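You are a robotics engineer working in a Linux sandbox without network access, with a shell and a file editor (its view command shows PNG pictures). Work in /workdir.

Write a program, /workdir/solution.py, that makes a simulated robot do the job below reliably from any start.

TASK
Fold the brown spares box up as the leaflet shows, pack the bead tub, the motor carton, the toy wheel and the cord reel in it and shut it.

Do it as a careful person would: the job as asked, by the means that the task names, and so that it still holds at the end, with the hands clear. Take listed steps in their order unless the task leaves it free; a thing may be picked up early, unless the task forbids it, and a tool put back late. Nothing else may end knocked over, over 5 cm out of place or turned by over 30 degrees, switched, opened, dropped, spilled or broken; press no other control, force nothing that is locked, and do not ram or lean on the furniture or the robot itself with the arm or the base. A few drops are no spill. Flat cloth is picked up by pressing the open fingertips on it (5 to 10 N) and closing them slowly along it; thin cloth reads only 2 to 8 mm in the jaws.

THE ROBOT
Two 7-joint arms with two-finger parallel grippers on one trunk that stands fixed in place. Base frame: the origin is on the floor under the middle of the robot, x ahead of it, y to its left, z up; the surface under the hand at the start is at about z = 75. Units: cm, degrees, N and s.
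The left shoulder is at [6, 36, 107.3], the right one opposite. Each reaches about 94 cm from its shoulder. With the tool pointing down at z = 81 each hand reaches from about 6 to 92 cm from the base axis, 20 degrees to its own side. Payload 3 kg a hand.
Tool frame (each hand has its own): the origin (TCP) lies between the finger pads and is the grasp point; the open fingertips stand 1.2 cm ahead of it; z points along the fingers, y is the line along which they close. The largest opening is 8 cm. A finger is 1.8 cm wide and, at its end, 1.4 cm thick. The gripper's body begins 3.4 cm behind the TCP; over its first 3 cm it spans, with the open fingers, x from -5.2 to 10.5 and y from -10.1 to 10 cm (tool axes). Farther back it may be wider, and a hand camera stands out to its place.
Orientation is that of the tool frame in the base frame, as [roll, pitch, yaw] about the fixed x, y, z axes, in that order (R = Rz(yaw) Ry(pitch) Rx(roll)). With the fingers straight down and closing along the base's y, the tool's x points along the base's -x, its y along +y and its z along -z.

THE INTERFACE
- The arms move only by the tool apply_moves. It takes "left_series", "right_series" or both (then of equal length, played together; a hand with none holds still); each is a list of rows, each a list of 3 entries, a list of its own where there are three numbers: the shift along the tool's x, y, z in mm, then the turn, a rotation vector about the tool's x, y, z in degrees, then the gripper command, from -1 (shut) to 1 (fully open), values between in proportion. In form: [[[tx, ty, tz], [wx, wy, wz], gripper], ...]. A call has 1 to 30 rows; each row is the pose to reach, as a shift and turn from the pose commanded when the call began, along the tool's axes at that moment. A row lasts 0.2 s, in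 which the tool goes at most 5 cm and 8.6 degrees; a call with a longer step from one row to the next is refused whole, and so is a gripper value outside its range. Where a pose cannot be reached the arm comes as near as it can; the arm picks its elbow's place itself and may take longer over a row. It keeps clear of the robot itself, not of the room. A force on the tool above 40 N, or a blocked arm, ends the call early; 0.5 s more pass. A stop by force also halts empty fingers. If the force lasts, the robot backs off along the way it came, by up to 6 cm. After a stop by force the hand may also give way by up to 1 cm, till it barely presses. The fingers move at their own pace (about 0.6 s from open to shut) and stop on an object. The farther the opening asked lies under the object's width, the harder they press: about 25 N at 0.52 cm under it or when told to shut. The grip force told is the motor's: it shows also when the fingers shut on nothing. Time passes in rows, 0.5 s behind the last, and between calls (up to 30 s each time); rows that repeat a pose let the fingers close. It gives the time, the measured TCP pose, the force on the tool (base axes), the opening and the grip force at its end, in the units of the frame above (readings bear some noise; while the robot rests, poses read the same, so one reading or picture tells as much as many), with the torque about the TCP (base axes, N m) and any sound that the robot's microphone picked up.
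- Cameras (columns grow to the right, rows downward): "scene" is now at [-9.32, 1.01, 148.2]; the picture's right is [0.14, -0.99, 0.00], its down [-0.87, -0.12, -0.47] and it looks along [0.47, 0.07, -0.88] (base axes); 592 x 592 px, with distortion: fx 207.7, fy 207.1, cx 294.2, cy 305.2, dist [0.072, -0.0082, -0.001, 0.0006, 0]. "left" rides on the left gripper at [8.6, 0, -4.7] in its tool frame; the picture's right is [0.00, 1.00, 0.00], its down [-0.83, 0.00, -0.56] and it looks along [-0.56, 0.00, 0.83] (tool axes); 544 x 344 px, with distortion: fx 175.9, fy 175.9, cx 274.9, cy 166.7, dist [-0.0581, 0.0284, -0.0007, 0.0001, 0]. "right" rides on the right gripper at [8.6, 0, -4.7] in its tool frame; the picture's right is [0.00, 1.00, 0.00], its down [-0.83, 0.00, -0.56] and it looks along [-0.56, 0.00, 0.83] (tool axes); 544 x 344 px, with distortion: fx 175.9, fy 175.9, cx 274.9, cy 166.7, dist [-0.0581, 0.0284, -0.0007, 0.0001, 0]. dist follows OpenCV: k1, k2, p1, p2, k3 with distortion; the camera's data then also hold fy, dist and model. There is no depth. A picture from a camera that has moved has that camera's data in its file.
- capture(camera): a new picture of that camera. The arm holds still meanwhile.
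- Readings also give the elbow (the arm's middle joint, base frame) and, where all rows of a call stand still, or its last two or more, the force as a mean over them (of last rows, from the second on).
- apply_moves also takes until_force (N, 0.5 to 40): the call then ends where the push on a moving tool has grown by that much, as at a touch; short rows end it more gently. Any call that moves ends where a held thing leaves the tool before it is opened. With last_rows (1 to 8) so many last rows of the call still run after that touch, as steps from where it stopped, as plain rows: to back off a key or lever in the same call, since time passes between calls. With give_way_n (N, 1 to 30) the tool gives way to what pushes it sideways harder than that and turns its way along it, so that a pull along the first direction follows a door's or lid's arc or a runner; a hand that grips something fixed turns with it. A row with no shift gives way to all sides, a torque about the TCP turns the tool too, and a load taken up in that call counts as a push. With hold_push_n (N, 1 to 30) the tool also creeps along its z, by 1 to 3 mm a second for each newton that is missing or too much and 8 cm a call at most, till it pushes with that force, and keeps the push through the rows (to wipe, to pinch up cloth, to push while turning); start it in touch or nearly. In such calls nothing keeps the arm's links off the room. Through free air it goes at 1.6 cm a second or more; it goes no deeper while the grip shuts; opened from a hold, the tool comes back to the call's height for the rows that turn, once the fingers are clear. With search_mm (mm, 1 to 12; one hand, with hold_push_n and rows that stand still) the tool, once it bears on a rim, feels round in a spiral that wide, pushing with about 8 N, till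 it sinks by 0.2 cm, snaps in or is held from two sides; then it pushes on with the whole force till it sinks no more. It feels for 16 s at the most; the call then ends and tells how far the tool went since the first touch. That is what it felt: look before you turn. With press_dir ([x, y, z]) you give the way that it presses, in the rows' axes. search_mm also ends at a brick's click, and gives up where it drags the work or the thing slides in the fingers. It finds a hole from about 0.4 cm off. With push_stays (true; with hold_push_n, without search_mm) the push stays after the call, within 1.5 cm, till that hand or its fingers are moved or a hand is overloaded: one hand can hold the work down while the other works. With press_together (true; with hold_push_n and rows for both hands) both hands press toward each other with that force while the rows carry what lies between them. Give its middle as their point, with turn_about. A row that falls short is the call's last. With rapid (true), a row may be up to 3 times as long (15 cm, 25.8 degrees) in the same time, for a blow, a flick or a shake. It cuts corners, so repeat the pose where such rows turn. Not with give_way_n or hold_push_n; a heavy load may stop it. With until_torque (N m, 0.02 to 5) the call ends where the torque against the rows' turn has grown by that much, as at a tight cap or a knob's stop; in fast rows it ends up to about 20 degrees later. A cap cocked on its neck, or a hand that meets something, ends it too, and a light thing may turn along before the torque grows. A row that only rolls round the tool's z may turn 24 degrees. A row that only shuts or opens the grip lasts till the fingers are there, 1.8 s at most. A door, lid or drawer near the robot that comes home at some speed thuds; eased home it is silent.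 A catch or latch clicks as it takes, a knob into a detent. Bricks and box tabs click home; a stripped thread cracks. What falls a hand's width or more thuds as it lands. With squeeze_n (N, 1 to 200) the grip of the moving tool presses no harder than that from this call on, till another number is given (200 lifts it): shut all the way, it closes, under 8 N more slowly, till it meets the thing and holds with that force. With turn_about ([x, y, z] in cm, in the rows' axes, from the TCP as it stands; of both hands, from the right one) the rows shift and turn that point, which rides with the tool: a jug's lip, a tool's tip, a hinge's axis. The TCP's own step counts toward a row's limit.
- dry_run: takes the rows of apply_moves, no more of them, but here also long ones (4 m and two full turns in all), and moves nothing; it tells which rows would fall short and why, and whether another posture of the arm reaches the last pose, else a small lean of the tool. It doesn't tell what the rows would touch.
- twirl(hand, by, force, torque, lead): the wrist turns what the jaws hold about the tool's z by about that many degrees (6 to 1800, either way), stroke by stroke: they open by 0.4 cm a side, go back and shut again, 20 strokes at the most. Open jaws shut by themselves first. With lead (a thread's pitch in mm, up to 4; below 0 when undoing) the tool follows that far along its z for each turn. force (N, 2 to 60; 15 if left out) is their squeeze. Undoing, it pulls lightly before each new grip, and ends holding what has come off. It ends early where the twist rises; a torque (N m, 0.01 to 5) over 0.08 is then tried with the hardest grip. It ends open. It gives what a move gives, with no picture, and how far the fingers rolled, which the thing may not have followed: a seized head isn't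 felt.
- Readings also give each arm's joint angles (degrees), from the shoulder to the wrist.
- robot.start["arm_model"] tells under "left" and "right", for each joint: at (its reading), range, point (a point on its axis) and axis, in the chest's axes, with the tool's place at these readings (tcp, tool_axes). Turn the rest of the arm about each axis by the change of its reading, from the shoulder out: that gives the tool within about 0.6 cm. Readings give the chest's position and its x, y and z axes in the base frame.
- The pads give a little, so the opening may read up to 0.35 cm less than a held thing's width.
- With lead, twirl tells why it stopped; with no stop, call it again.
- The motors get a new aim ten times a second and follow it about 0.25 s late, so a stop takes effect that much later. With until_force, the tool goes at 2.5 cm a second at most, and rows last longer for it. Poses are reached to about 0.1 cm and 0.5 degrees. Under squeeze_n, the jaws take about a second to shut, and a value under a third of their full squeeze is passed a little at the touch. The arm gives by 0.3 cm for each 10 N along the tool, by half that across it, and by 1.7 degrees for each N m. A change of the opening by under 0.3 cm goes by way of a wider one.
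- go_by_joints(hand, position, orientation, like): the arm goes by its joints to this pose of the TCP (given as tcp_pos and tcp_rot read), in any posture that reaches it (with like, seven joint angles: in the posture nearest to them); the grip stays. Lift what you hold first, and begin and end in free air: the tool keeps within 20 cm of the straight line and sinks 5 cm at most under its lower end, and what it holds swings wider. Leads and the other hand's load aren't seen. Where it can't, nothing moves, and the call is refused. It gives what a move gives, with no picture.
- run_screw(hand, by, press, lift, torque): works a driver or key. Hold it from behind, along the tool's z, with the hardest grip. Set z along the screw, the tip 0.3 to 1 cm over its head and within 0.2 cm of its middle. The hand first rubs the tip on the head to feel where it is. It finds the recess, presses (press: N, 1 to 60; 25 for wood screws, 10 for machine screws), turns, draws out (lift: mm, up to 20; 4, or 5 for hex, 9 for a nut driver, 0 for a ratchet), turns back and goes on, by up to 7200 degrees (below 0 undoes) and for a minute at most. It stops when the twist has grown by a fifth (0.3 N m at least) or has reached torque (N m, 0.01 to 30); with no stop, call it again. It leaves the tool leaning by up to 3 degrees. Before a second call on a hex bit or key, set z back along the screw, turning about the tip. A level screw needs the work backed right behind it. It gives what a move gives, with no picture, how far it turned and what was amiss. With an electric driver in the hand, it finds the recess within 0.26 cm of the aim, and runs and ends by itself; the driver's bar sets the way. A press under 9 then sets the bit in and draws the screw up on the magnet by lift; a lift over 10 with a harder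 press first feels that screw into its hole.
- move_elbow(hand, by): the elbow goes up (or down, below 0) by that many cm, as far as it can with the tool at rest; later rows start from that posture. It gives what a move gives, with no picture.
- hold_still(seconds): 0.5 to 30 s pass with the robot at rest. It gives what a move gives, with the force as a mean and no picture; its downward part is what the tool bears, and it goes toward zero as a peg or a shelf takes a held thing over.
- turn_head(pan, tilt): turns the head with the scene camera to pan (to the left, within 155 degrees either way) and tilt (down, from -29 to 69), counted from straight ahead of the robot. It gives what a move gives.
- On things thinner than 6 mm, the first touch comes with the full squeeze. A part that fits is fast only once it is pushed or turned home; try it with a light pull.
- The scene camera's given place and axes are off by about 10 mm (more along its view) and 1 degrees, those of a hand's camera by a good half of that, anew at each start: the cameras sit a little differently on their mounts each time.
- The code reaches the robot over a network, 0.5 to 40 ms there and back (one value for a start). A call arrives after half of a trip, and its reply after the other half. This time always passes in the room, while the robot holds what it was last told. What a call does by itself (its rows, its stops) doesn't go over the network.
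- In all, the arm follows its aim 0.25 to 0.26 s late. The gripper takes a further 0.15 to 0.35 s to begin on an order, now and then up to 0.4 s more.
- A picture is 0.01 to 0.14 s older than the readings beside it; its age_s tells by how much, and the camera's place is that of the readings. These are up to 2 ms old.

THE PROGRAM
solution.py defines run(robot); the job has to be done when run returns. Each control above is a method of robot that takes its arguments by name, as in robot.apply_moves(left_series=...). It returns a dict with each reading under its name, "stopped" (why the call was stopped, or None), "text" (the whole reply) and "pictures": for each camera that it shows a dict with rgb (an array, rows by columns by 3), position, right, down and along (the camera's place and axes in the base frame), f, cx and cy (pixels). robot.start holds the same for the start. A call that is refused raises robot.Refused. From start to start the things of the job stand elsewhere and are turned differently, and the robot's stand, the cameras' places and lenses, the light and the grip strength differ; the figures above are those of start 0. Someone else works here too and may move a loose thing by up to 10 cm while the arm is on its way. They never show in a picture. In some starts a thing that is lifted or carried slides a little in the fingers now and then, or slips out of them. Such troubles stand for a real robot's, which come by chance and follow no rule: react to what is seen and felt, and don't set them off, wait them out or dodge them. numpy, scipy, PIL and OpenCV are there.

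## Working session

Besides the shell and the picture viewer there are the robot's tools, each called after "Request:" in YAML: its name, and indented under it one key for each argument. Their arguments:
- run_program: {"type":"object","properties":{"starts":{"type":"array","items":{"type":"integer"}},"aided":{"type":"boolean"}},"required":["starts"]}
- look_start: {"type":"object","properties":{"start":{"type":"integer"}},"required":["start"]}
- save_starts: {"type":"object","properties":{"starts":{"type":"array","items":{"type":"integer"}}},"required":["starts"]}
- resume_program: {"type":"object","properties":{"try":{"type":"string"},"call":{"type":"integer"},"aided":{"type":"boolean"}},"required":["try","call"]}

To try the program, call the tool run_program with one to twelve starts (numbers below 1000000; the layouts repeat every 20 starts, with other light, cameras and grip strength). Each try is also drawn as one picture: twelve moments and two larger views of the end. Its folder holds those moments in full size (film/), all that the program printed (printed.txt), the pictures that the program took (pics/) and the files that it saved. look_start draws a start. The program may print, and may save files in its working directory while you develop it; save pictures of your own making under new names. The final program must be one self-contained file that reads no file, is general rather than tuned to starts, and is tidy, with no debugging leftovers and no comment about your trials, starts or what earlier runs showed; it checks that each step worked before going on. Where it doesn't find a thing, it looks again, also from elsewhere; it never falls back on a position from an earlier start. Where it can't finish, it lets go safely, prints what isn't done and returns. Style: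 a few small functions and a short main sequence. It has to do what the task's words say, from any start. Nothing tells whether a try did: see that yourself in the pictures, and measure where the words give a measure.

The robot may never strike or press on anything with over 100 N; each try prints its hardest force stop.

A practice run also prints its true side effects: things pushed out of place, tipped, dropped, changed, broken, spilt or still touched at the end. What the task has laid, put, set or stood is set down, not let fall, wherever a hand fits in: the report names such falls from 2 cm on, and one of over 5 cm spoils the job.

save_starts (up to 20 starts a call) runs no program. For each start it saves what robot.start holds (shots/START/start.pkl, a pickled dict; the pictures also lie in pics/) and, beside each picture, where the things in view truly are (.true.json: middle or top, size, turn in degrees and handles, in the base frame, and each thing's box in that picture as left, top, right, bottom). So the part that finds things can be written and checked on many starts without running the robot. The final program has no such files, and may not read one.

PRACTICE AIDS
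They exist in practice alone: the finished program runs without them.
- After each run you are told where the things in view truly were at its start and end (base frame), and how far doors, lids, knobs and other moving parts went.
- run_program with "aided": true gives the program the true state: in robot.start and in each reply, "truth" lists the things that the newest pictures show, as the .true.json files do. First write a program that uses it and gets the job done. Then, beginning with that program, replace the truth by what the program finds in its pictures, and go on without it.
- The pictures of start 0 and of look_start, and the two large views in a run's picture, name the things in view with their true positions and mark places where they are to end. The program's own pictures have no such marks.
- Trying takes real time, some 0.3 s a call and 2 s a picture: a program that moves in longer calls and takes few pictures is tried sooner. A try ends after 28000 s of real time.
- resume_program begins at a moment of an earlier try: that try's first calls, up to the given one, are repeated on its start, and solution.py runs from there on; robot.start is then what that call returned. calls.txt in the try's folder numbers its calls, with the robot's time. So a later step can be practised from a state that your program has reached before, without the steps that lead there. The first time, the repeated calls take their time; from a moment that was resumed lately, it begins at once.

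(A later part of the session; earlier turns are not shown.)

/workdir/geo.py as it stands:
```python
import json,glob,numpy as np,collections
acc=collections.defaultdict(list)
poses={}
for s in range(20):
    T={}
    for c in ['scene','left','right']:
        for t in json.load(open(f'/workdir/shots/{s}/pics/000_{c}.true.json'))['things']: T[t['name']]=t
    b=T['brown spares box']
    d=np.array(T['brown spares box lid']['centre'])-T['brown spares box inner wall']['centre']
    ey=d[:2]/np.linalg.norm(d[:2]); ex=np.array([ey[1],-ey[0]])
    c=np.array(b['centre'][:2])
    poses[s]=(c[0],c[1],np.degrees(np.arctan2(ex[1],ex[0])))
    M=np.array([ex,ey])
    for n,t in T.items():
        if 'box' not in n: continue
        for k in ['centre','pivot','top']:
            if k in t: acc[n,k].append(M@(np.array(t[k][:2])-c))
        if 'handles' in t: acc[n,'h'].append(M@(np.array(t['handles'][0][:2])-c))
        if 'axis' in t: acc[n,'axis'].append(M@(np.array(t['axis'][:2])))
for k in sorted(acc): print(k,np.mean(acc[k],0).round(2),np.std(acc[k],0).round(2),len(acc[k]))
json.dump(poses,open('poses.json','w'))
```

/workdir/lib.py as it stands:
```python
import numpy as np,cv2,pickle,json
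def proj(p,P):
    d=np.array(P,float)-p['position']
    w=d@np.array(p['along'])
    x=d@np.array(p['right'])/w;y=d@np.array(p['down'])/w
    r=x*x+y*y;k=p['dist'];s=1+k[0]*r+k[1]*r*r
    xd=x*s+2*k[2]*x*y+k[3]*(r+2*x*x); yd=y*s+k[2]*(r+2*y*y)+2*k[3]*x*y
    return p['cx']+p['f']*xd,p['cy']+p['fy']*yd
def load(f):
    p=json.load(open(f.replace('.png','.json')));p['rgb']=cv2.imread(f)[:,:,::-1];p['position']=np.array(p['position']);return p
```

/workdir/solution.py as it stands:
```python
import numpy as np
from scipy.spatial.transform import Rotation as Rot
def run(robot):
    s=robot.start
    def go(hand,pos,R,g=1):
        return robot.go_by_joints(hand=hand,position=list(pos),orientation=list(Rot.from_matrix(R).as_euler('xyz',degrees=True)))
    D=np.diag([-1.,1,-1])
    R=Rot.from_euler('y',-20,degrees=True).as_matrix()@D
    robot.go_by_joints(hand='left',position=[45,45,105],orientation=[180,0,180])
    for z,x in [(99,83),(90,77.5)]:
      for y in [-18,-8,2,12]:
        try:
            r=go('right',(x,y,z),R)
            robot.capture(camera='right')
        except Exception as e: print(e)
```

View /workdir/v/a.png

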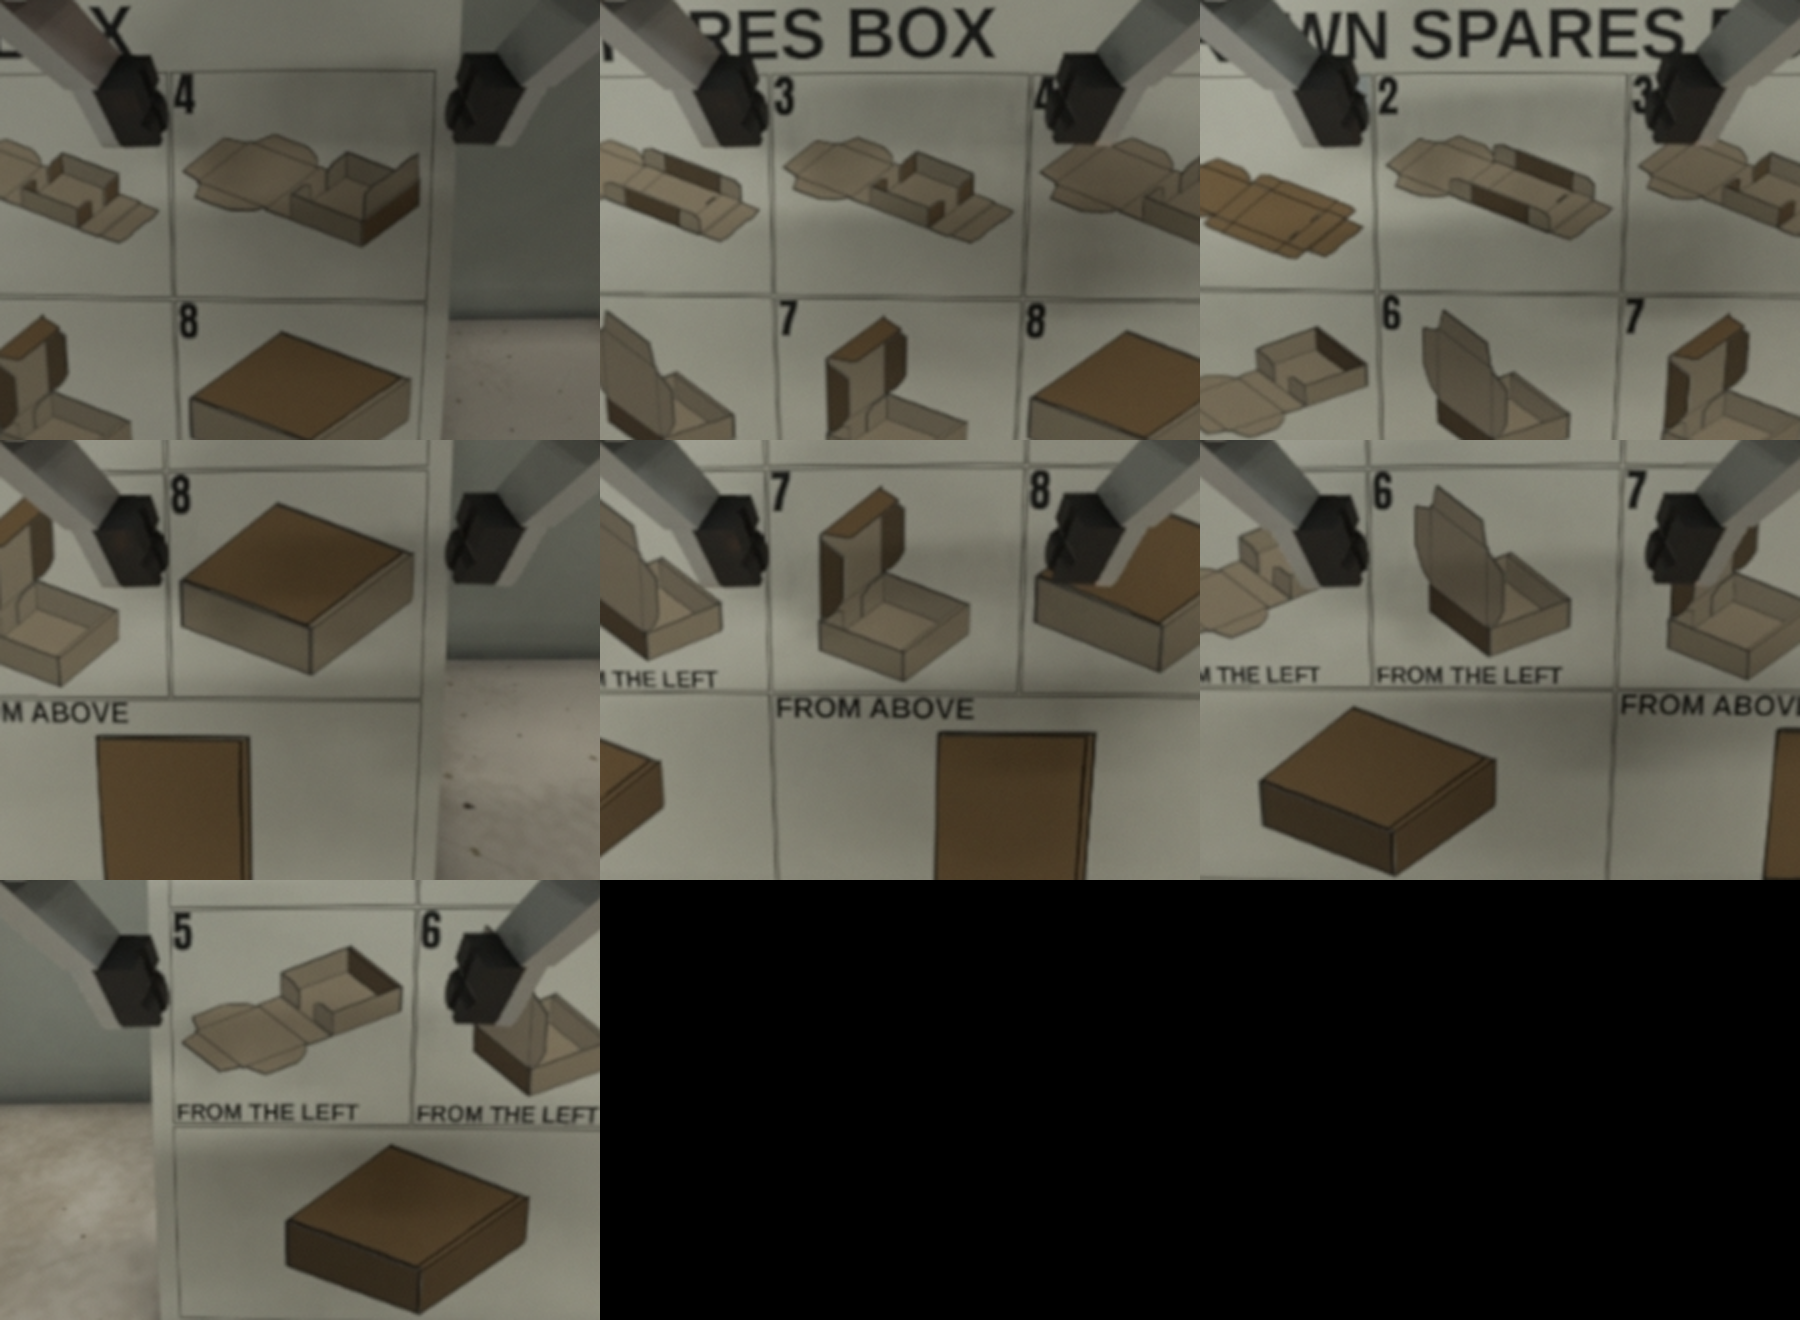

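```bash
cd /workdir; python3 - <<'E'
s=open('geo.py').read()
s=s.replace("""    d=np.array(T['brown spares box lid']['centre'])-T['brown spares box inner wall']['centre']
""","""    cs=[np.array(T['brown spares box '+n]['centre']) for n in ['inner wall','wall top','front wall'] if 'brown spares box '+n in T]+[np.array(b['centre'])]
    ce=[np.array(T['brown spares box '+n]['centre']) for n in ['lid flap','lid','back wall'] if 'brown spares box '+n in T]+[np.array(b['centre'])]
    d=ce[0]-cs[0]
""")
open('geo.py','w').write(s)
E
python3 geo.py
python3 - <<'E'
from lib import *
poses=json.load(open('poses.json'))
ims=[]
for s,c in [(1,'right'),(19,'left'),(17,'left'),(0,'right')]:
    d=pickle.load(open(f'shots/{s}/start.pkl','rb'))
    p=d['pictures'][c]
    cx,cy,a=poses[str(s)];a=np.radians(a)
    V,U=np.meshgrid(np.arange(-22,38,1/16),np.arange(-16,16,1/16))
    P=np.stack([cx+U*np.cos(a)-V*np.sin(a),cy+U*np.sin(a)+V*np.cos(a),U*0+75.3],-1)
    u,v=proj(p,P)
    im=cv2.remap(p['rgb'],u.astype('f4'),v.astype('f4'),cv2.INTER_CUBIC)[:,:,::-1].copy()
    for x in range(-20,38,5): cv2.line(im,((x+22)*16,0),((x+22)*16,10),(0,0,255));cv2.putText(im,str(x),((x+22)*16,22),0,0.4,(0,0,255))
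    ims.append(im)
cv2.imwrite('v/a.png',np.vstack([np.hstack(ims[:2]),np.hstack(ims[2:])]))
E
```

```text
('brown spares box', 'centre') [0. 0.] [0. 0.] 20
('brown spares box back wall', 'axis') [ 1. -0.] [0. 0.] 17
('brown spares box back wall', 'centre') [-0.   10.85] [0.05 0.04] 17
('brown spares box back wall', 'pivot') [0.01 8.18] [0.05 0.03] 17
('brown spares box front wall', 'axis') [-1.  0.] [0. 0.] 14
('brown spares box front wall', 'centre') [ 1.000e-02 -1.082e+01] [0.04 0.04] 14
('brown spares box front wall', 'pivot') [-0.01 -8.15] [0.04 0.04] 14
('brown spares box inner wall', 'axis') [-1.  0.] [0. 0.] 19
('brown spares box inner wall', 'centre') [  0.   -16.75] [0.03 0.05] 19
('brown spares box inner wall', 'h') [  0.   -18.56] [0.05 0.03] 19
('brown spares box inner wall', 'pivot') [ 1.000e-02 -1.412e+01] [0.04 0.04] 19
('brown spares box inside', 'top') [-0.   0.2] [0.04 0.04] 20
('brown spares box left back ear', 'axis') [ 1. -0.] [0. 0.] 15
('brown spares box left back ear', 'centre') [-11.3   10.78] [0.04 0.04] 15
('brown spares box left back ear', 'h') [-10.26  13.03] [0.05 0.04] 15
('brown spares box left back ear', 'pivot') [-11.38   7.84] [0.05 0.04] 15
('brown spares box left front ear', 'axis') [-1.  0.] [0. 0.] 12
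('brown spares box left front ear', 'centre') [-11.31 -10.74] [0.05 0.05] 12
('brown spares box left front ear', 'h') [-10.26 -13.02] [0.05 0.03] 12
('brown spares box left front ear', 'pivot') [-11.38  -7.82] [0.06 0.03] 12
('brown spares box left lid wing', 'axis') [0. 1.] [0. 0.] 18
('brown spares box left lid wing', 'centre') [-10.23  21.49] [0.05 0.04] 18
('brown spares box left lid wing', 'h') [-11.89  22.73] [0.04 0.04] 18
('brown spares box left lid wing', 'pivot') [-8.21 21.16] [0.05 0.05] 18
('brown spares box left side', 'axis') [-0.  1.] [0. 0.] 5
('brown spares box left side', 'centre') [-1.132e+01 -1.000e-02] [0.05 0.05] 5
('brown spares box left side', 'pivot') [-8.65 -0.  ] [0.06 0.04] 5
('brown spares box lid', 'axis') [ 1. -0.] [0. 0.] 19
('brown spares box lid', 'centre') [-1.000e-02  2.114e+01] [0.04 0.04] 19
('brown spares box lid', 'pivot') [1.000e-02 1.347e+01] [0.05 0.04] 19
('brown spares box lid flap', 'axis') [ 1. -0.] [0. 0.] 18
('brown spares box lid flap', 'centre') [ 0.   30.98] [0.03 0.04] 18
('brown spares box lid flap', 'h') [-0.   32.49] [0.06 0.03] 18
('brown spares box lid flap', 'pivot') [-0.   28.78] [0.06 0.04] 18
('brown spares box right back ear', 'axis') [1. 0.] [0. 0.] 11
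('brown spares box right back ear', 'centre') [11.31 10.77] [0.03 0.04] 11
('brown spares box right back ear', 'h') [10.88 13.04] [0.03 0.05] 11
('brown spares box right back ear', 'pivot') [11.39  7.83] [0.03 0.05] 11
('brown spares box right front ear', 'axis') [-1.  0.] [0. 0.] 10
('brown spares box right front ear', 'centre') [ 11.29 -10.74] [0.04 0.04] 10
('brown spares box right front ear', 'h') [ 10.87 -12.99] [0.05 0.04] 10
('brown spares box right front ear', 'pivot') [11.37 -7.79] [0.05 0.04] 10
('brown spares box right lid wing', 'axis') [ 0. -1.] [0. 0.] 13
('brown spares box right lid wing', 'centre') [10.24 21.47] [0.05 0.02] 13
('brown spares box right lid wing', 'h') [11.89 22.71] [0.04 0.03] 13
('brown spares box right lid wing', 'pivot') [ 8.2  21.15] [0.06 0.04] 13
('brown spares box right side', 'axis') [ 0. -1.] [0. 0.] 8
('brown spares box right side', 'centre') [11.32  0.03] [0.04 0.03] 8
('brown spares box right side', 'pivot') [8.66 0.03] [0.03 0.03] 8
('brown spares box wall top', 'axis') [-1.  0.] [0. 0.] 16
('brown spares box wall top', 'centre') [ -0.  -13.8] [0.05 0.03] 16
('brown spares box wall top', 'pivot') [ 1.000e-02 -1.344e+01] [0.04 0.04] 16
```

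View /workdir/v/a.png

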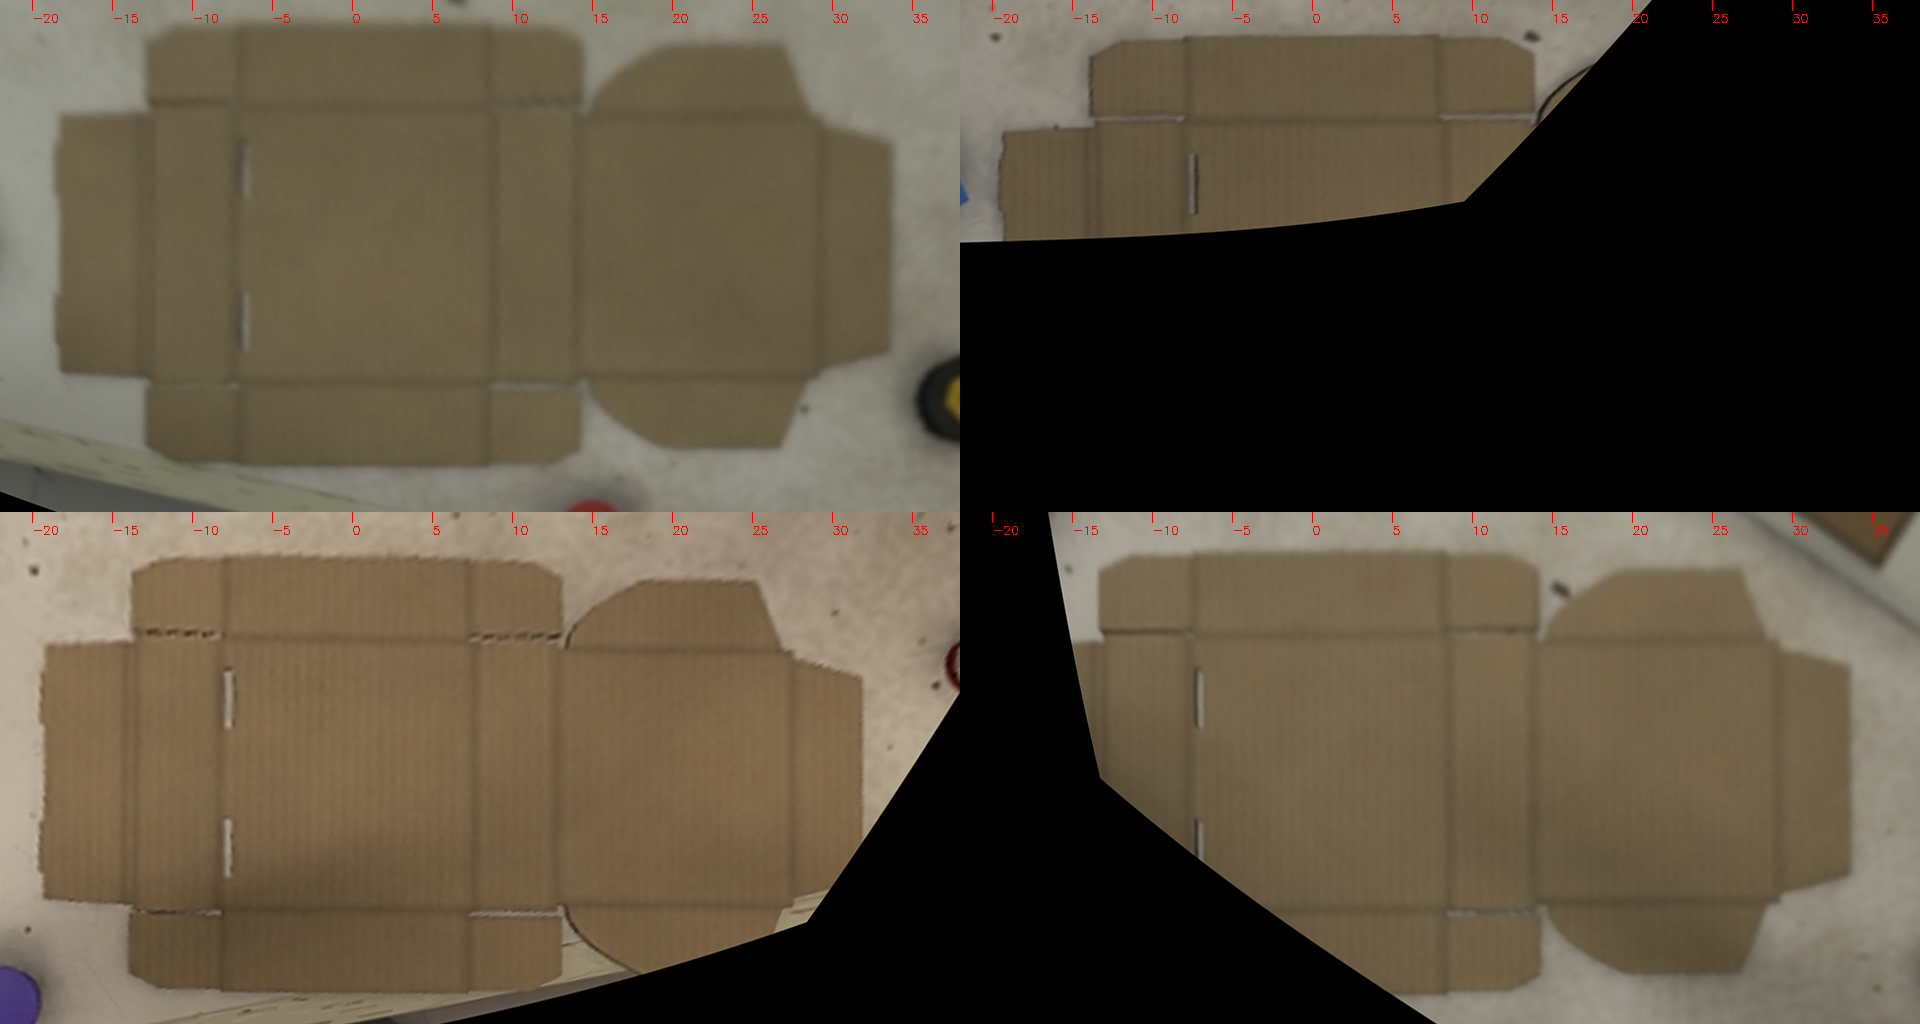

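```bash
cd /workdir; cat > core.py <<'E'
import numpy as np, cv2, time
from scipy.spatial.transform import Rotation as Rot
np.set_printoptions(precision=2,suppress=True,linewidth=160)
A=lambda *a: np.array(a if len(a)>1 else a[0],float)
def unit(v): v=np.array(v,float); return v/np.linalg.norm(v)
def rot(axis,deg): return Rot.from_rotvec(unit(axis)*np.radians(deg)).as_matrix()
def frame(z,x):
    z=unit(z); x=np.array(x,float); x=unit(x-z*(x@z)); return np.column_stack([x,np.cross(z,x),z])
class Bot:
    def __init__(s,robot):
        s.r=robot; s.last=robot.start; s.cmd={}; s.g={}; s.n=0; s.truth={}
        for h in ('left','right'):
            s.cmd[h]=s.pose(h); s.g[h]=s.last[h+'_width']/4-1
            s.g[h]=float(np.clip(s.g[h],-1,1))
            if s.g[h]<-0.9: s.g[h]=-1.
            if np.linalg.norm(s.force(h))>2.5: s.sync(h)
        s.note(robot.start)
    def note(s,r):
        s.last=r
        for t in r.get('truth',[]) or []: s.truth[t['name'].replace('brown spares box ','')]=t
    def pose(s,h):
        return A(s.last[h+'_tcp_pos']),Rot.from_euler('xyz',s.last[h+'_tcp_rot'],degrees=True).as_matrix()
    def force(s,h): return A(s.last[h+'_ft_force'])
    def sync(s,h):
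        p,R=s.pose(h); f=R.T@s.force(h)
        if np.linalg.norm(f)>2.5: p=p-R@(f*A(.015,.015,.03))
        s.cmd[h]=(p,R)
    def move(s,speed=15,turn=40,**kw):
        paths={h:kw.pop(h) for h in ('left','right') if h in kw}
        cur={h:(*s.cmd[h],s.g[h]) for h in paths}; seq={h:[] for h in paths}
        for i in range(len(next(iter(paths.values())))):
            nxt={};n=1
            for h,path in paths.items():
                w=path[i]; p=cur[h][0] if w[0] is None else A(w[0]); R=cur[h][1] if len(w)<2 or w[1] is None else w[1]; g=w[2] if len(w)>2 else cur[h][2]
                nxt[h]=(p,R,g)
                n=max(n,np.linalg.norm(p-cur[h][0])/(speed*.2),np.degrees(Rot.from_matrix(cur[h][1].T@R).magnitude())/(turn*.2))
            n=int(np.ceil(n-1e-6))
            for h in paths:
                (p0,R0,g0),(p1,R1,g1)=cur[h],nxt[h]; w=Rot.from_matrix(R0.T@R1).as_rotvec()
                for k in range(1,n+1): seq[h].append((p0+(p1-p0)*k/n,R0@Rot.from_rotvec(w*k/n).as_matrix(),g1))
            cur=nxt
        N=len(next(iter(seq.values())))
        for a in range(0,N,30):
            args={}
            for h in paths:
                p0,R0=s.cmd[h]
                args[h+'_series']=[[(R0.T@(p-p0)*10).tolist(),np.degrees(Rot.from_matrix(R0.T@R).as_rotvec()).tolist(),float(g)] for p,R,g in seq[h][a:a+30]]
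            r=s.r.apply_moves(**args,**kw); s.n+=1; s.note(r)
            for h in paths:
                p,R,g=seq[h][a:a+30][-1]; s.cmd[h]=(p,R); s.g[h]=g
                if r['stopped'] or 'hold_push_n' in kw or 'give_way_n' in kw: s.sync(h)
                elif np.linalg.norm(s.force(h))<1.5:
                    e=np.linalg.norm(s.pose(h)[0]-p)
                    if e>0.3: print('  off by',h,round(e,2),r['text'][:0])
            if r['stopped']:
                if 'until_force' not in kw: print('  STOP',r['stopped'])
                return r['stopped']
    def joints(s,h,p,R,**kw):
        r=s.r.go_by_joints(hand=h,position=list(map(float,p)),orientation=Rot.from_matrix(R).as_euler('xyz',degrees=True).tolist(),**kw); s.n+=1; s.note(r); s.cmd[h]=(A(p),R)
    def look(s,cam):
        r=s.r.capture(camera=cam); s.n+=1; s.note(r); return r['pictures'][cam]
    def wait(s,t):
        s.note(s.r.hold_still(seconds=t)); s.n+=1
SHORT={'left side':'LS','right side':'RS','left front ear':'LFE','right front ear':'RFE','left back ear':'LBE','right back ear':'RBE','front wall':'FW','wall top':'WT','inner wall':'IW','back wall':'BW','lid':'LID','left lid wing':'LW','right lid wing':'RW','lid flap':'FL'}
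def angles(b):
    out=[]
    for t in b.last.get('truth',[]) or []:
        n=t['name'].replace('brown spares box ','')
        if n in SHORT and abs(t['now'])>0.6: out.append(f"{SHORT[n]}={t['now']:.0f}")
        if n=='brown spares box': out.append(f"box{t['centre']},{t['yaw']},{t['tilt']}")
    return ' '.join(sorted(out))
class Box:
    def __init__(s,x,y,yaw,z=75.):
        s.o=A(x,y,z); s.R=rot((0,0,1),yaw)
    def p(s,*q): return s.o+s.R@A(*q)
    def d(s,*q): return s.R@A(*q)
    def inv(s,p): return s.R.T@(A(p)-s.o)
    def tool(s,z,x): return s.R@frame(z,x)
def true_box(b):
    t=b.truth['brown spares box']; yaw=t['yaw']
    for n,sg in (('back wall',1),('front wall',-1)):
        if n in b.truth and 0:
            a=A(b.truth[n]['axis'])*sg; yaw=np.degrees(np.arctan2(a[1],a[0]))
    return Box(t['centre'][0],t['centre'][1],yaw)
E
cat > e1.py <<'E'
def run(robot):
    b=Bot(robot); B=true_box(b); t0=time.time()
    def rep(tag,h='left'):
        print(b.n,tag,'p',B.inv(b.pose(h)[0]),'F',B.R.T@b.force(h),'Fr',B.R.T@b.force('right'),angles(b),list(b.last['pictures']),round(time.time()-t0,1))
    DN=(0,0,-1)
    # right holds the floor near back wall; left lifts the near side (u>0)
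    Rr=B.tool(DN,(0,1,0)); Rl=B.tool(DN,(0,-1,0))
    Rr=B.R@rot((1,0,0),-25)@frame(DN,(0,1,0))
    b.move(right=[(B.p(0,7,12),Rr,-1),(B.p(0,7,3),)],left=[(B.p(16,-5,20),Rl,-1),(B.p(17,-5,3),)])
    rep('above')
    print(b.move(right=[(B.p(0,7,0),)],speed=2,until_force=15)); rep('held','right')
    print(b.move(left=[(B.p(17,-5,0),)],speed=1,until_force=3)); rep('table')
    z=B.inv(b.pose('left')[0])[2]+0.03*b.force('left')[2]
    print('z touch',z)
    b.move(left=[(B.p(17,-5,z+.05),)]); rep('lift')
    print(b.move(left=[(B.p(14,-5,z+.05),)],speed=1,until_force=5)); rep('edge')
    u0=B.inv(b.pose('left')[0])[0]
    b.look('left');rep('pic')
    for a in [5,10,20,30,45,60,75,90]:
        r=5.25
        q=A(u0-5.3+r*np.cos(np.radians(a)),-5,z+.05+r*np.sin(np.radians(a))*(1-a/250))
        b.move(left=[(B.p(q),)],speed=4); b.wait(1); rep(a); b.look('scene'); rep(a)
    b.move(left=[(B.p(17,-5,5),)],speed=4); b.look('scene'); rep('rel')
    b.wait(5); b.look('scene'); rep('rel5')
    b.wait(20); b.look('scene'); rep('rel25')
E
cat core.py e1.py > solution.py
```

```text
(no output)
```

Request:
run_program:
  starts: [12]
  aided: true

```text
start 12: the program crashed; ended at 12 s after 6 calls; force stops 1, the hardest at 40 N; side effects: spares is still touched; picture: runs/005_start12/film.png
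truly, at the start (base frame, cm): brown spares box middle [49.7, 8.2, 75.1], turned 175.0 degrees; bead tub middle [48.4, 40.5, 76.3], turned 13.0 degrees; brown spares box inside top [49.7, 8.0, 75.3], turned 175.0 degrees; motor carton middle [35.8, 42.0, 76.3], turned 74.0 degrees; toy wheel middle [44.5, -33.2, 76.0], turned -82.0 degrees; cord reel middle [37.2, -27.4, 76.3], turned 156.0 degrees; leaflet middle [79.8, -4.1, 88.3], turned -86.0 degrees; brown spares box left lid wing middle [58.0, -14.0, 75.1], turned to 0.0 degrees (shut 90.0, open 0.0); brown spares box inner wall middle [51.1, 24.9, 75.1], turned to -0.0 degrees (shut 90.0, open 0.0); brown spares box left back ear middle [60.0, -3.5, 75.1], turned to 0.0 degrees (shut 90.0, open 0.0); brown spares box wall top middle [50.9, 22.0, 75.1], turned to -0.0 degrees (shut 90.0, open 0.0); brown spares box lid flap middle [47.0, -22.6, 75.1], turned to 0.0 degrees (shut 90.0, open 0.0); brown spares box lid middle [47.9, -12.8, 75.1], turned to 0.0 degrees (shut 90.0, open 0.0); brown spares box left front ear middle [61.9, 18.0, 75.1], turned to -0.0 degrees (shut 90.0, open 0.0); brown spares box front wall middle [50.6, 19.0, 75.1], turned to -0.0 degrees (shut 90.0, open 0.0); brown spares box back wall middle [48.8, -2.6, 75.1], turned to -0.0 degrees (shut 90.0, open 0.0)
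truly, at the end (base frame, cm): brown spares box middle [50.3, 8.1, 75.1], turned 174.0 degrees; bead tub middle [48.4, 40.5, 76.3], turned 13.0 degrees; brown spares box inside top [50.3, 8.0, 75.3], turned 174.0 degrees; motor carton middle [35.8, 42.0, 76.3], turned 74.0 degrees; toy wheel middle [44.5, -33.2, 76.0], turned -82.0 degrees; cord reel middle [37.2, -27.4, 76.3], turned 156.0 degrees; brown spares box back wall middle [49.2, -2.6, 75.1], turned to 0.0 degrees (shut 90.0, open 0.0); brown spares box right side middle [39.0, 9.3, 75.1], turned to -0.0 degrees (shut 90.0, open 0.0); brown spares box right front ear middle [40.1, 20.0, 75.2], turned to 0.0 degrees (shut 90.0, open 0.0); brown spares box right back ear middle [37.9, -1.4, 75.2], turned to 0.1 degrees (shut 90.0, open 0.0); brown spares box left back ear middle [60.4, -3.7, 75.2], turned to 0.1 degrees (shut 90.0, open 0.0); brown spares box left side middle [61.5, 7.0, 75.2], turned to 0.1 degrees (shut 90.0, open 0.0); brown spares box lid middle [48.2, -12.9, 75.1], turned to -0.0 degrees (shut 90.0, open 0.0); brown spares box front wall middle [51.4, 18.9, 75.2], turned to 0.0 degrees (shut 90.0, open 0.0); brown spares box right lid wing middle [37.9, -12.2, 75.2], turned to 0.0 degrees (shut 90.0, open 0.0); brown spares box left lid wing middle [58.3, -14.3, 75.2], turned to 0.0 degrees (shut 90.0, open 0.0)
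truly, parts that move: brown spares box left lid wing turns from 90 (shut) to 0 (open) degrees: 0 at the start, 0 to 0 on the way, 0 at the end; brown spares box inner wall turns from 90 (shut) to 0 (open) degrees: -0 at the start, -0 to -0 on the way, -0 at the end; brown spares box left back ear turns from 90 (shut) to 0 (open) degrees: 0 at the start, 0 to 0.1 on the way, 0.1 at the end; brown spares box wall top turns from 90 (shut) to 0 (open) degrees: -0 at the start, -0 to -0 on the way, -0 at the end; brown spares box lid flap turns from 90 (shut) to 0 (open) degrees: 0 at the start, 0 to 0 on the way, 0 at the end; brown spares box lid turns from 90 (shut) to 0 (open) degrees: 0 at the start, 0 to 0 on the way, -0 at the end; brown spares box left front ear turns from 90 (shut) to 0 (open) degrees: -0 at the start, -0 to -0 on the way, -0 at the end; brown spares box front wall turns from 90 (shut) to 0 (open) degrees: -0 at the start, -0 to -0 on the way, 0 at the end
1 above p [16.86 -4.96  2.96] F [-0.12  0.19 -0.8 ] Fr [-0.47 -0.34  0.1 ] box[49.7, 8.2, 75.1],175.0,0 [] 3.5
stopped in row 7 (right hand): the force on the tool changed by as much as was asked; the commanded pose now lies on the row's line, as far along as the tool got
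2 held p [-0.08  7.13  1.79] F [ 0.03 -0.3   2.7 ] Fr [ 0.03 -0.3   2.7 ] box[49.7, 8.2, 75.1],175.0,0 [] 5.9
stopped in row 11 (left hand): the force on the tool passed its limit at 40 N (the readings are from after the stop); the commanded pose is now the measured one
3 table p [16.77 -5.01  1.3 ] F [-0.32  1.38 -0.3 ] Fr [-1.16  1.81 -0.3 ] box[49.8, 8.3, 75.1],175.0,0 [] 10.5
z touch 1.2909999999999975
4 lift p [16.99 -4.97  1.24] F [-0.32  0.17 -0.7 ] Fr [-0.55  0.55  0.5 ] box[49.8, 8.3, 75.1],175.0,0 [] 11.5
stopped in row 12 (left hand): the force on the tool changed by as much as was asked; the commanded pose now lies on the row's line, as far along as the tool got
5 edge p [14.9  -4.92  1.25] F [ 0.23 -0.38  0.3 ] Fr [ 0.44 -0.46  0.4 ] box[50.3, 8.1, 75.1],174.0,0 [] 15.6
Traceback (most recent call last):
  File "solution.py", line 102, in run
    b.look('left');rep('pic')
                   ~~~^^^^^^^
  File "solution.py", line 88, in rep
    print(b.n,tag,'p',B.inv(b.pose(h)[0]),'F',B.R.T@b.force(h),'Fr',B.R.T@b.force('right'),angles(b),list(b.last['pictures']),round(time.time()-t0,1))
                            ~~~~~~^^^
  File "solution.py", line 22, in pose
    return A(s.last[h+'_tcp_pos']),Rot.from_euler('xyz',s.last[h+'_tcp_rot'],degrees=True).as_matrix()
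             ~~~~~~^^^^^^^^^^^^^^
KeyError: 'left_tcp_pos'
```

```bash
cd /workdir; sed -i 's/        s.last=r$/        s.last={**s.last,**r}/' core.py
cat > e1.py <<'E'
def run(robot):
    b=Bot(robot); B=true_box(b); t0=time.time()
    def rep(tag,h='left'):
        print(b.n,tag,'p',B.inv(b.pose(h)[0]),'F',B.R.T@b.force(h),'Fr',B.R.T@b.force('right'),angles(b),round(time.time()-t0,1),b.last['t'])
    DN=(0,0,-1)
    # right holds the floor near back wall; left lifts the near side (u>0)
    Rr=B.tool(DN,(0,1,0)); Rl=B.tool(DN,(0,-1,0))
    Rr=B.R@rot((1,0,0),-25)@frame(DN,(0,1,0))
    b.move(right=[(B.p(0,7,12),Rr,-1),(B.p(0,7,2.1),)],left=[(B.p(16,-5,20),Rl,-1),(B.p(16.5,-5,1.5),)])
    rep('above')
    for z in [1.4,1.3,1.25,1.2,1.15,1.1,1.0,0.9,1.25]:
        b.move(left=[(B.p(16.5,-5,z),),(None,),(None,)],speed=0.5); rep(z)
    print(b.move(right=[(None,)]*10,hold_push_n=15,push_stays=True)); rep('held','right'); print(b.last['text'])
    z=1.25
    print(b.move(left=[(B.p(14,-5,z),)],speed=0.5,until_force=3)); rep('edge')
    u0=B.inv(b.pose('left')[0])[0]
    b.look('left');rep('pic')
    for a in [0,5,10,20,30,45,60,75,90]:
        r=5.22
        q=A(u0-5.3+r*np.cos(np.radians(a)),-5,z+r*np.sin(np.radians(a))*(1-a/250))
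        b.move(left=[(B.p(q),),(None,),(None,)],speed=3); b.look('scene'); rep(a)
    b.move(left=[(B.p(17,-5,5),)],speed=4); b.look('scene'); rep('rel')
    b.wait(5); b.look('scene'); rep('rel5')
    b.wait(20); b.look('scene'); rep('rel25')
E
cat core.py e1.py > solution.py
```

```text
(no output)
```

Request:
run_program:
  starts: [12]
  aided: true

```text
start 12: the program ran to its end; ended at 60 s after 37 calls; force stops 1, the hardest at 40 N; side effects: spares is still touched; picture: runs/006_start12/film.png
truly, at the start (base frame, cm): brown spares box middle [49.7, 8.2, 75.1], turned 175.0 degrees; bead tub middle [48.4, 40.5, 76.3], turned 13.0 degrees; brown spares box inside top [49.7, 8.0, 75.3], turned 175.0 degrees; motor carton middle [35.8, 42.0, 76.3], turned 74.0 degrees; toy wheel middle [44.5, -33.2, 76.0], turned -82.0 degrees; cord reel middle [37.2, -27.4, 76.3], turned 156.0 degrees; leaflet middle [79.8, -4.1, 88.3], turned -86.0 degrees; brown spares box left lid wing middle [58.0, -14.0, 75.1], turned to 0.0 degrees (shut 90.0, open 0.0); brown spares box inner wall middle [51.1, 24.9, 75.1], turned to -0.0 degrees (shut 90.0, open 0.0); brown spares box left back ear middle [60.0, -3.5, 75.1], turned to 0.0 degrees (shut 90.0, open 0.0); brown spares box wall top middle [50.9, 22.0, 75.1], turned to -0.0 degrees (shut 90.0, open 0.0); brown spares box lid flap middle [47.0, -22.6, 75.1], turned to 0.0 degrees (shut 90.0, open 0.0); brown spares box lid middle [47.9, -12.8, 75.1], turned to 0.0 degrees (shut 90.0, open 0.0); brown spares box left front ear middle [61.9, 18.0, 75.1], turned to -0.0 degrees (shut 90.0, open 0.0); brown spares box front wall middle [50.6, 19.0, 75.1], turned to -0.0 degrees (shut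 90.0, open 0.0); brown spares box back wall middle [48.8, -2.6, 75.1], turned to -0.0 degrees (shut 90.0, open 0.0)
truly, at the end (base frame, cm): brown spares box middle [49.8, 8.4, 75.1], turned 175.0 degrees; bead tub middle [48.4, 40.5, 76.3], turned 13.0 degrees; brown spares box inside top [49.8, 8.3, 75.3], turned 175.0 degrees; motor carton middle [35.8, 42.0, 76.3], turned 74.0 degrees; toy wheel middle [44.5, -33.2, 76.0], turned -82.0 degrees; cord reel middle [37.2, -27.4, 76.3], turned 156.0 degrees; brown spares box back wall middle [48.9, -2.4, 75.2], turned to 0.1 degrees (shut 90.0, open 0.0); brown spares box right side middle [38.6, 9.4, 75.2], turned to 0.1 degrees (shut 90.0, open 0.0); brown spares box right front ear middle [39.5, 20.1, 75.2], turned to -0.0 degrees (shut 90.0, open 0.0); brown spares box right back ear middle [37.7, -1.3, 75.2], turned to 0.1 degrees (shut 90.0, open 0.0); brown spares box left back ear middle [60.2, -3.2, 75.2], turned to 0.1 degrees (shut 90.0, open 0.0); brown spares box left side middle [61.1, 7.5, 75.2], turned to 0.1 degrees (shut 90.0, open 0.0); brown spares box lid middle [48.0, -12.6, 75.2], turned to -0.1 degrees (shut 90.0, open 0.0); brown spares box front wall middle [50.8, 19.2, 75.2], turned to -0.0 degrees (shut 90.0, open 0.0); brown spares box right lid wing middle [37.8, -12.1, 75.2], turned to -0.0 degrees (shut 90.0, open 0.0); brown spares box left front ear middle [62.0, 18.2, 75.2], turned to -0.0 degrees (shut 90.0, open 0.0)
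truly, parts that move: brown spares box left lid wing turns from 90 (shut) to 0 (open) degrees: 0 at the start, 0 to 0 on the way, -0 at the end; brown spares box inner wall turns from 90 (shut) to 0 (open) degrees: -0 at the start, -0 to -0 on the way, -0 at the end; brown spares box left back ear turns from 90 (shut) to 0 (open) degrees: 0 at the start, 0 to 0.1 on the way, 0.1 at the end; brown spares box wall top turns from 90 (shut) to 0 (open) degrees: -0 at the start, -0 to -0 on the way, -0 at the end; brown spares box lid flap turns from 90 (shut) to 0 (open) degrees: 0 at the start, 0 to 0 on the way, 0 at the end; brown spares box lid turns from 90 (shut) to 0 (open) degrees: 0 at the start, -0.1 to 0 on the way, -0.1 at the end; brown spares box left front ear turns from 90 (shut) to 0 (open) degrees: -0 at the start, -0 to -0 on the way, -0 at the end; brown spares box front wall turns from 90 (shut) to 0 (open) degrees: -0 at the start, -0 to -0 on the way, -0 at the end
e: [0.0, 0.03, -0.01]
left_width: 0.0
left_gripper_force: 0.0
left_joint angles: [32.9, 16.9, 1.3, 161.7, -13.3, 1.5, -47.4]
left_elbow: [20.3, 26.45, 135.28]
right_tcp_pos: [49.05, 1.59, 76.78]
right_tcp_rot: [-179.7, 24.9, -95.0]
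right_ft_force: [-3.0, -3.1, 14.8]
right_mean force: [-2.43, -4.19, 13.14]
right_still pressing with: 15
right_wrist_torque: [-0.11, 0.08, -0.03]
right_width: 0.0
right_gripper_force: 20.3
right_joint angles: [7.7, 39.6, 31.9, 129.2, 20.6, 0.5, -74.8]
right_elbow: [30.77, -28.28, 127.17]
right joints allow a turn about the tool's z of: [230.0, -200.0]
chest position: [-0.03, -0.02, 107.3]
chest axes: [[1.0, 0.0, 0.0003], [0.0, 1.0, 0.0001], [-0.0003, -0.0001, 1.0]]
head pan, tilt: [9.2, 56.8]
stops so far: 1, the hardest at 40 N
stopped in row 4 (left hand): the force on the tool changed by as much as was asked; the commanded pose now lies on the row's line, as far along as the tool got
12 edge p [16.37 -4.99  1.25] F [-0.19  0.99 -0.4 ] Fr [ 2.96  4.07 14.3 ] box[49.8, 8.4, 75.1],175.0,0 18.0 19.0
13 pic p [16.37 -4.99  1.25] F [-0.19  0.99 -0.4 ] Fr [ 2.96  4.07 14.3 ] box[49.8, 8.4, 75.1],175.0,0 19.0 19.0
15 0 p [16.29 -5.02  1.24] F [-0.77  0.74 -0.2 ] Fr [ 2.42  4.43 14.9 ] box[49.8, 8.4, 75.1],175.0,0 21.9 20.2
17 5 p [16.36 -5.09  1.71] F [ 0.06  0.41 -1.2 ] Fr [ 2.04  4.19 15.  ] box[49.8, 8.4, 75.1],175.0,0 24.5 21.4
19 10 p [16.22 -5.03  2.19] F [ 0.13 -0.29 -0.1 ] Fr [ 2.13  3.2  14.7 ] box[49.8, 8.4, 75.1],175.0,0 27.6 22.5
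21 20 p [16.02 -5.09  2.92] F [-0.12  0.19 -0.2 ] Fr [ 2.06  2.89 15.  ] box[49.8, 8.4, 75.1],175.0,0 31.6 23.9
23 30 p [15.63 -5.1   3.55] F [-0.81  0.03  0.6 ] Fr [ 1.79  3.67 15.  ] box[49.8, 8.4, 75.1],175.0,0 35.2 25.3
25 45 p [14.8  -5.18  4.38] F [0.3  0.03 0.  ] Fr [ 1.57  3.85 15.3 ] box[49.8, 8.4, 75.1],175.0,0 38.8 26.7
27 60 p [13.68 -4.93  4.75] F [-0.65 -0.56  0.2 ] Fr [ 1.42  3.24 14.6 ] box[49.8, 8.4, 75.1],175.0,0 42.3 28.1
29 75 p [12.46 -4.94  4.79] F [-0.86  0.63 -0.8 ] Fr [ 1.38  3.73 15.3 ] box[49.8, 8.4, 75.1],175.0,0 46.2 29.7
31 90 p [11.04 -4.93  4.64] F [ 0.23 -0.28 -0.2 ] Fr [ 2.07  3.9  14.  ] box[49.8, 8.4, 75.1],175.0,0 50.2 31.3
33 rel p [16.95 -5.05  4.96] F [-0.77  0.74 -0.9 ] Fr [ 0.57  3.76 14.3 ] box[49.8, 8.4, 75.1],175.0,0 55.4 33.5
35 rel5 p [16.93 -5.05  4.95] F [-0.7  -0.06  0.2 ] Fr [ 1.32  3.23 14.7 ] box[49.8, 8.4, 75.1],175.0,0 63.1 39.1
37 rel25 p [16.93 -5.05  4.95] F [-0.62  0.25  0.7 ] Fr [ 1.86  2.87 14.7 ] box[49.8, 8.4, 75.1],175.0,0 88.8 59.7
```

```bash
cd /workdir; head -32 runs/006_start12/printed.txt | cut -c1-220; ls runs/006_start12/pics
```

```text
1 above p [16.42 -5.01  1.54] F [-0.41  0.06 -0.5 ] Fr [-0.45 -0.54  0.  ] box[49.7, 8.2, 75.1],175.0,0 3.3 4.4
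2 1.4 p [16.43 -4.98  1.41] F [0.2  0.02 0.6 ] Fr [ 0.16 -0.69  0.7 ] box[49.7, 8.2, 75.1],175.0,0 4.3 5.5
3 1.3 p [16.41 -4.98  1.31] F [ 0.6   1.16 -1.  ] Fr [ 0.15 -0.59 -2.  ] box[49.7, 8.2, 75.1],175.0,0 5.9 6.6
4 1.25 p [16.41 -4.98  1.31] F [-0.72  0.24  0.2 ] Fr [-0.08 -0.21  0.  ] box[49.7, 8.2, 75.1],175.0,0 6.7 7.8
5 1.2 p [16.41 -4.98  1.31] F [-0.42  0.16  0.1 ] Fr [-0.34  0.47 -0.2 ] box[49.7, 8.2, 75.1],175.0,0 7.5 8.9
  STOP stopped in row 2 (left hand): the force on the tool passed its limit at 40 N (the readings are from after the stop); the commanded pose is now the measured one
6 1.15 p [16.43 -4.99  1.26] F [-0.45 -0.64 -0.3 ] Fr [-0.84  0.43  0.  ] box[49.7, 8.2, 75.1],175.0,0 8.1 9.8
7 1.1 p [16.45 -4.97  1.22] F [ 1.25 -0.49  2.3 ] Fr [ 0.62 -0.15 -0.3 ] box[49.7, 8.2, 75.1],175.0,0 9.2 11.2
8 1.0 p [16.45 -4.97  1.22] F [ 0.88 -0.93  5.7 ] Fr [-0.87 -0.38  0.5 ] box[49.7, 8.2, 75.1],175.0,0 10.9 12.3
9 0.9 p [16.45 -4.97  1.22] F [ 2.8  -1.06 12.3 ] Fr [-0.29 -0.13  0.2 ] box[49.7, 8.2, 75.1],175.0,0 11.9 13.4
10 1.25 p [16.56 -5.07  1.22] F [-0.09 -0.11  0.5 ] Fr [-0.72  1.34  0.6 ] box[49.7, 8.2, 75.1],175.0,0 13.1 15.2
None
11 held p [0.07 6.64 1.78] F [ 2.72  3.35 14.8 ] Fr [ 2.72  3.35 14.8 ] box[49.8, 8.4, 75.1],175.0,0 15.8 17.7
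t: 17.7
left_tcp_pos: [33.62, 14.69, 76.24]
left_tcp_rot: [180.0, 0.0, 85.1]
left_ft_force: [-0.1, 0.4, -0.4]
left_mean force: [-0.07, 0.04, -0.05]
left_wrist_torque: [0.0, 0.03, -0.01]
left_width: 0.0
left_gripper_force: 0.0
left_joint angles: [32.9, 16.9, 1.3, 161.7, -13.3, 1.5, -47.4]
left_elbow: [20.3, 26.45, 135.28]
right_tcp_pos: [49.05, 1.59, 76.78]
right_tcp_rot: [-179.7, 24.9, -95.0]
right_ft_force: [-3.0, -3.1, 14.8]
right_mean force: [-2.43, -4.19, 13.14]
right_still pressing with: 15
right_wrist_torque: [-0.11, 0.08, -0.03]
right_width: 0.0
right_gripper_force: 20.3
right_joint angles: [7.7, 39.6, 31.9, 129.2, 20.6, 0.5, -74.8]
000_left.json
000_left.png
000_right.json
000_right.png
000_scene.json
000_scene.png
016_left.json
016_left.png
018_scene.json
018_scene.png
020_scene.json
020_scene.png
022_scene.json
022_scene.png
024_scene.json
024_scene.png
026_scene.json
026_scene.png
028_scene.json
028_scene.png
030_scene.json
030_scene.png
032_scene.json
032_scene.png
034_scene.json
034_scene.png
036_scene.json
036_scene.png
039_scene.json
039_scene.png
042_scene.json
042_scene.png
```

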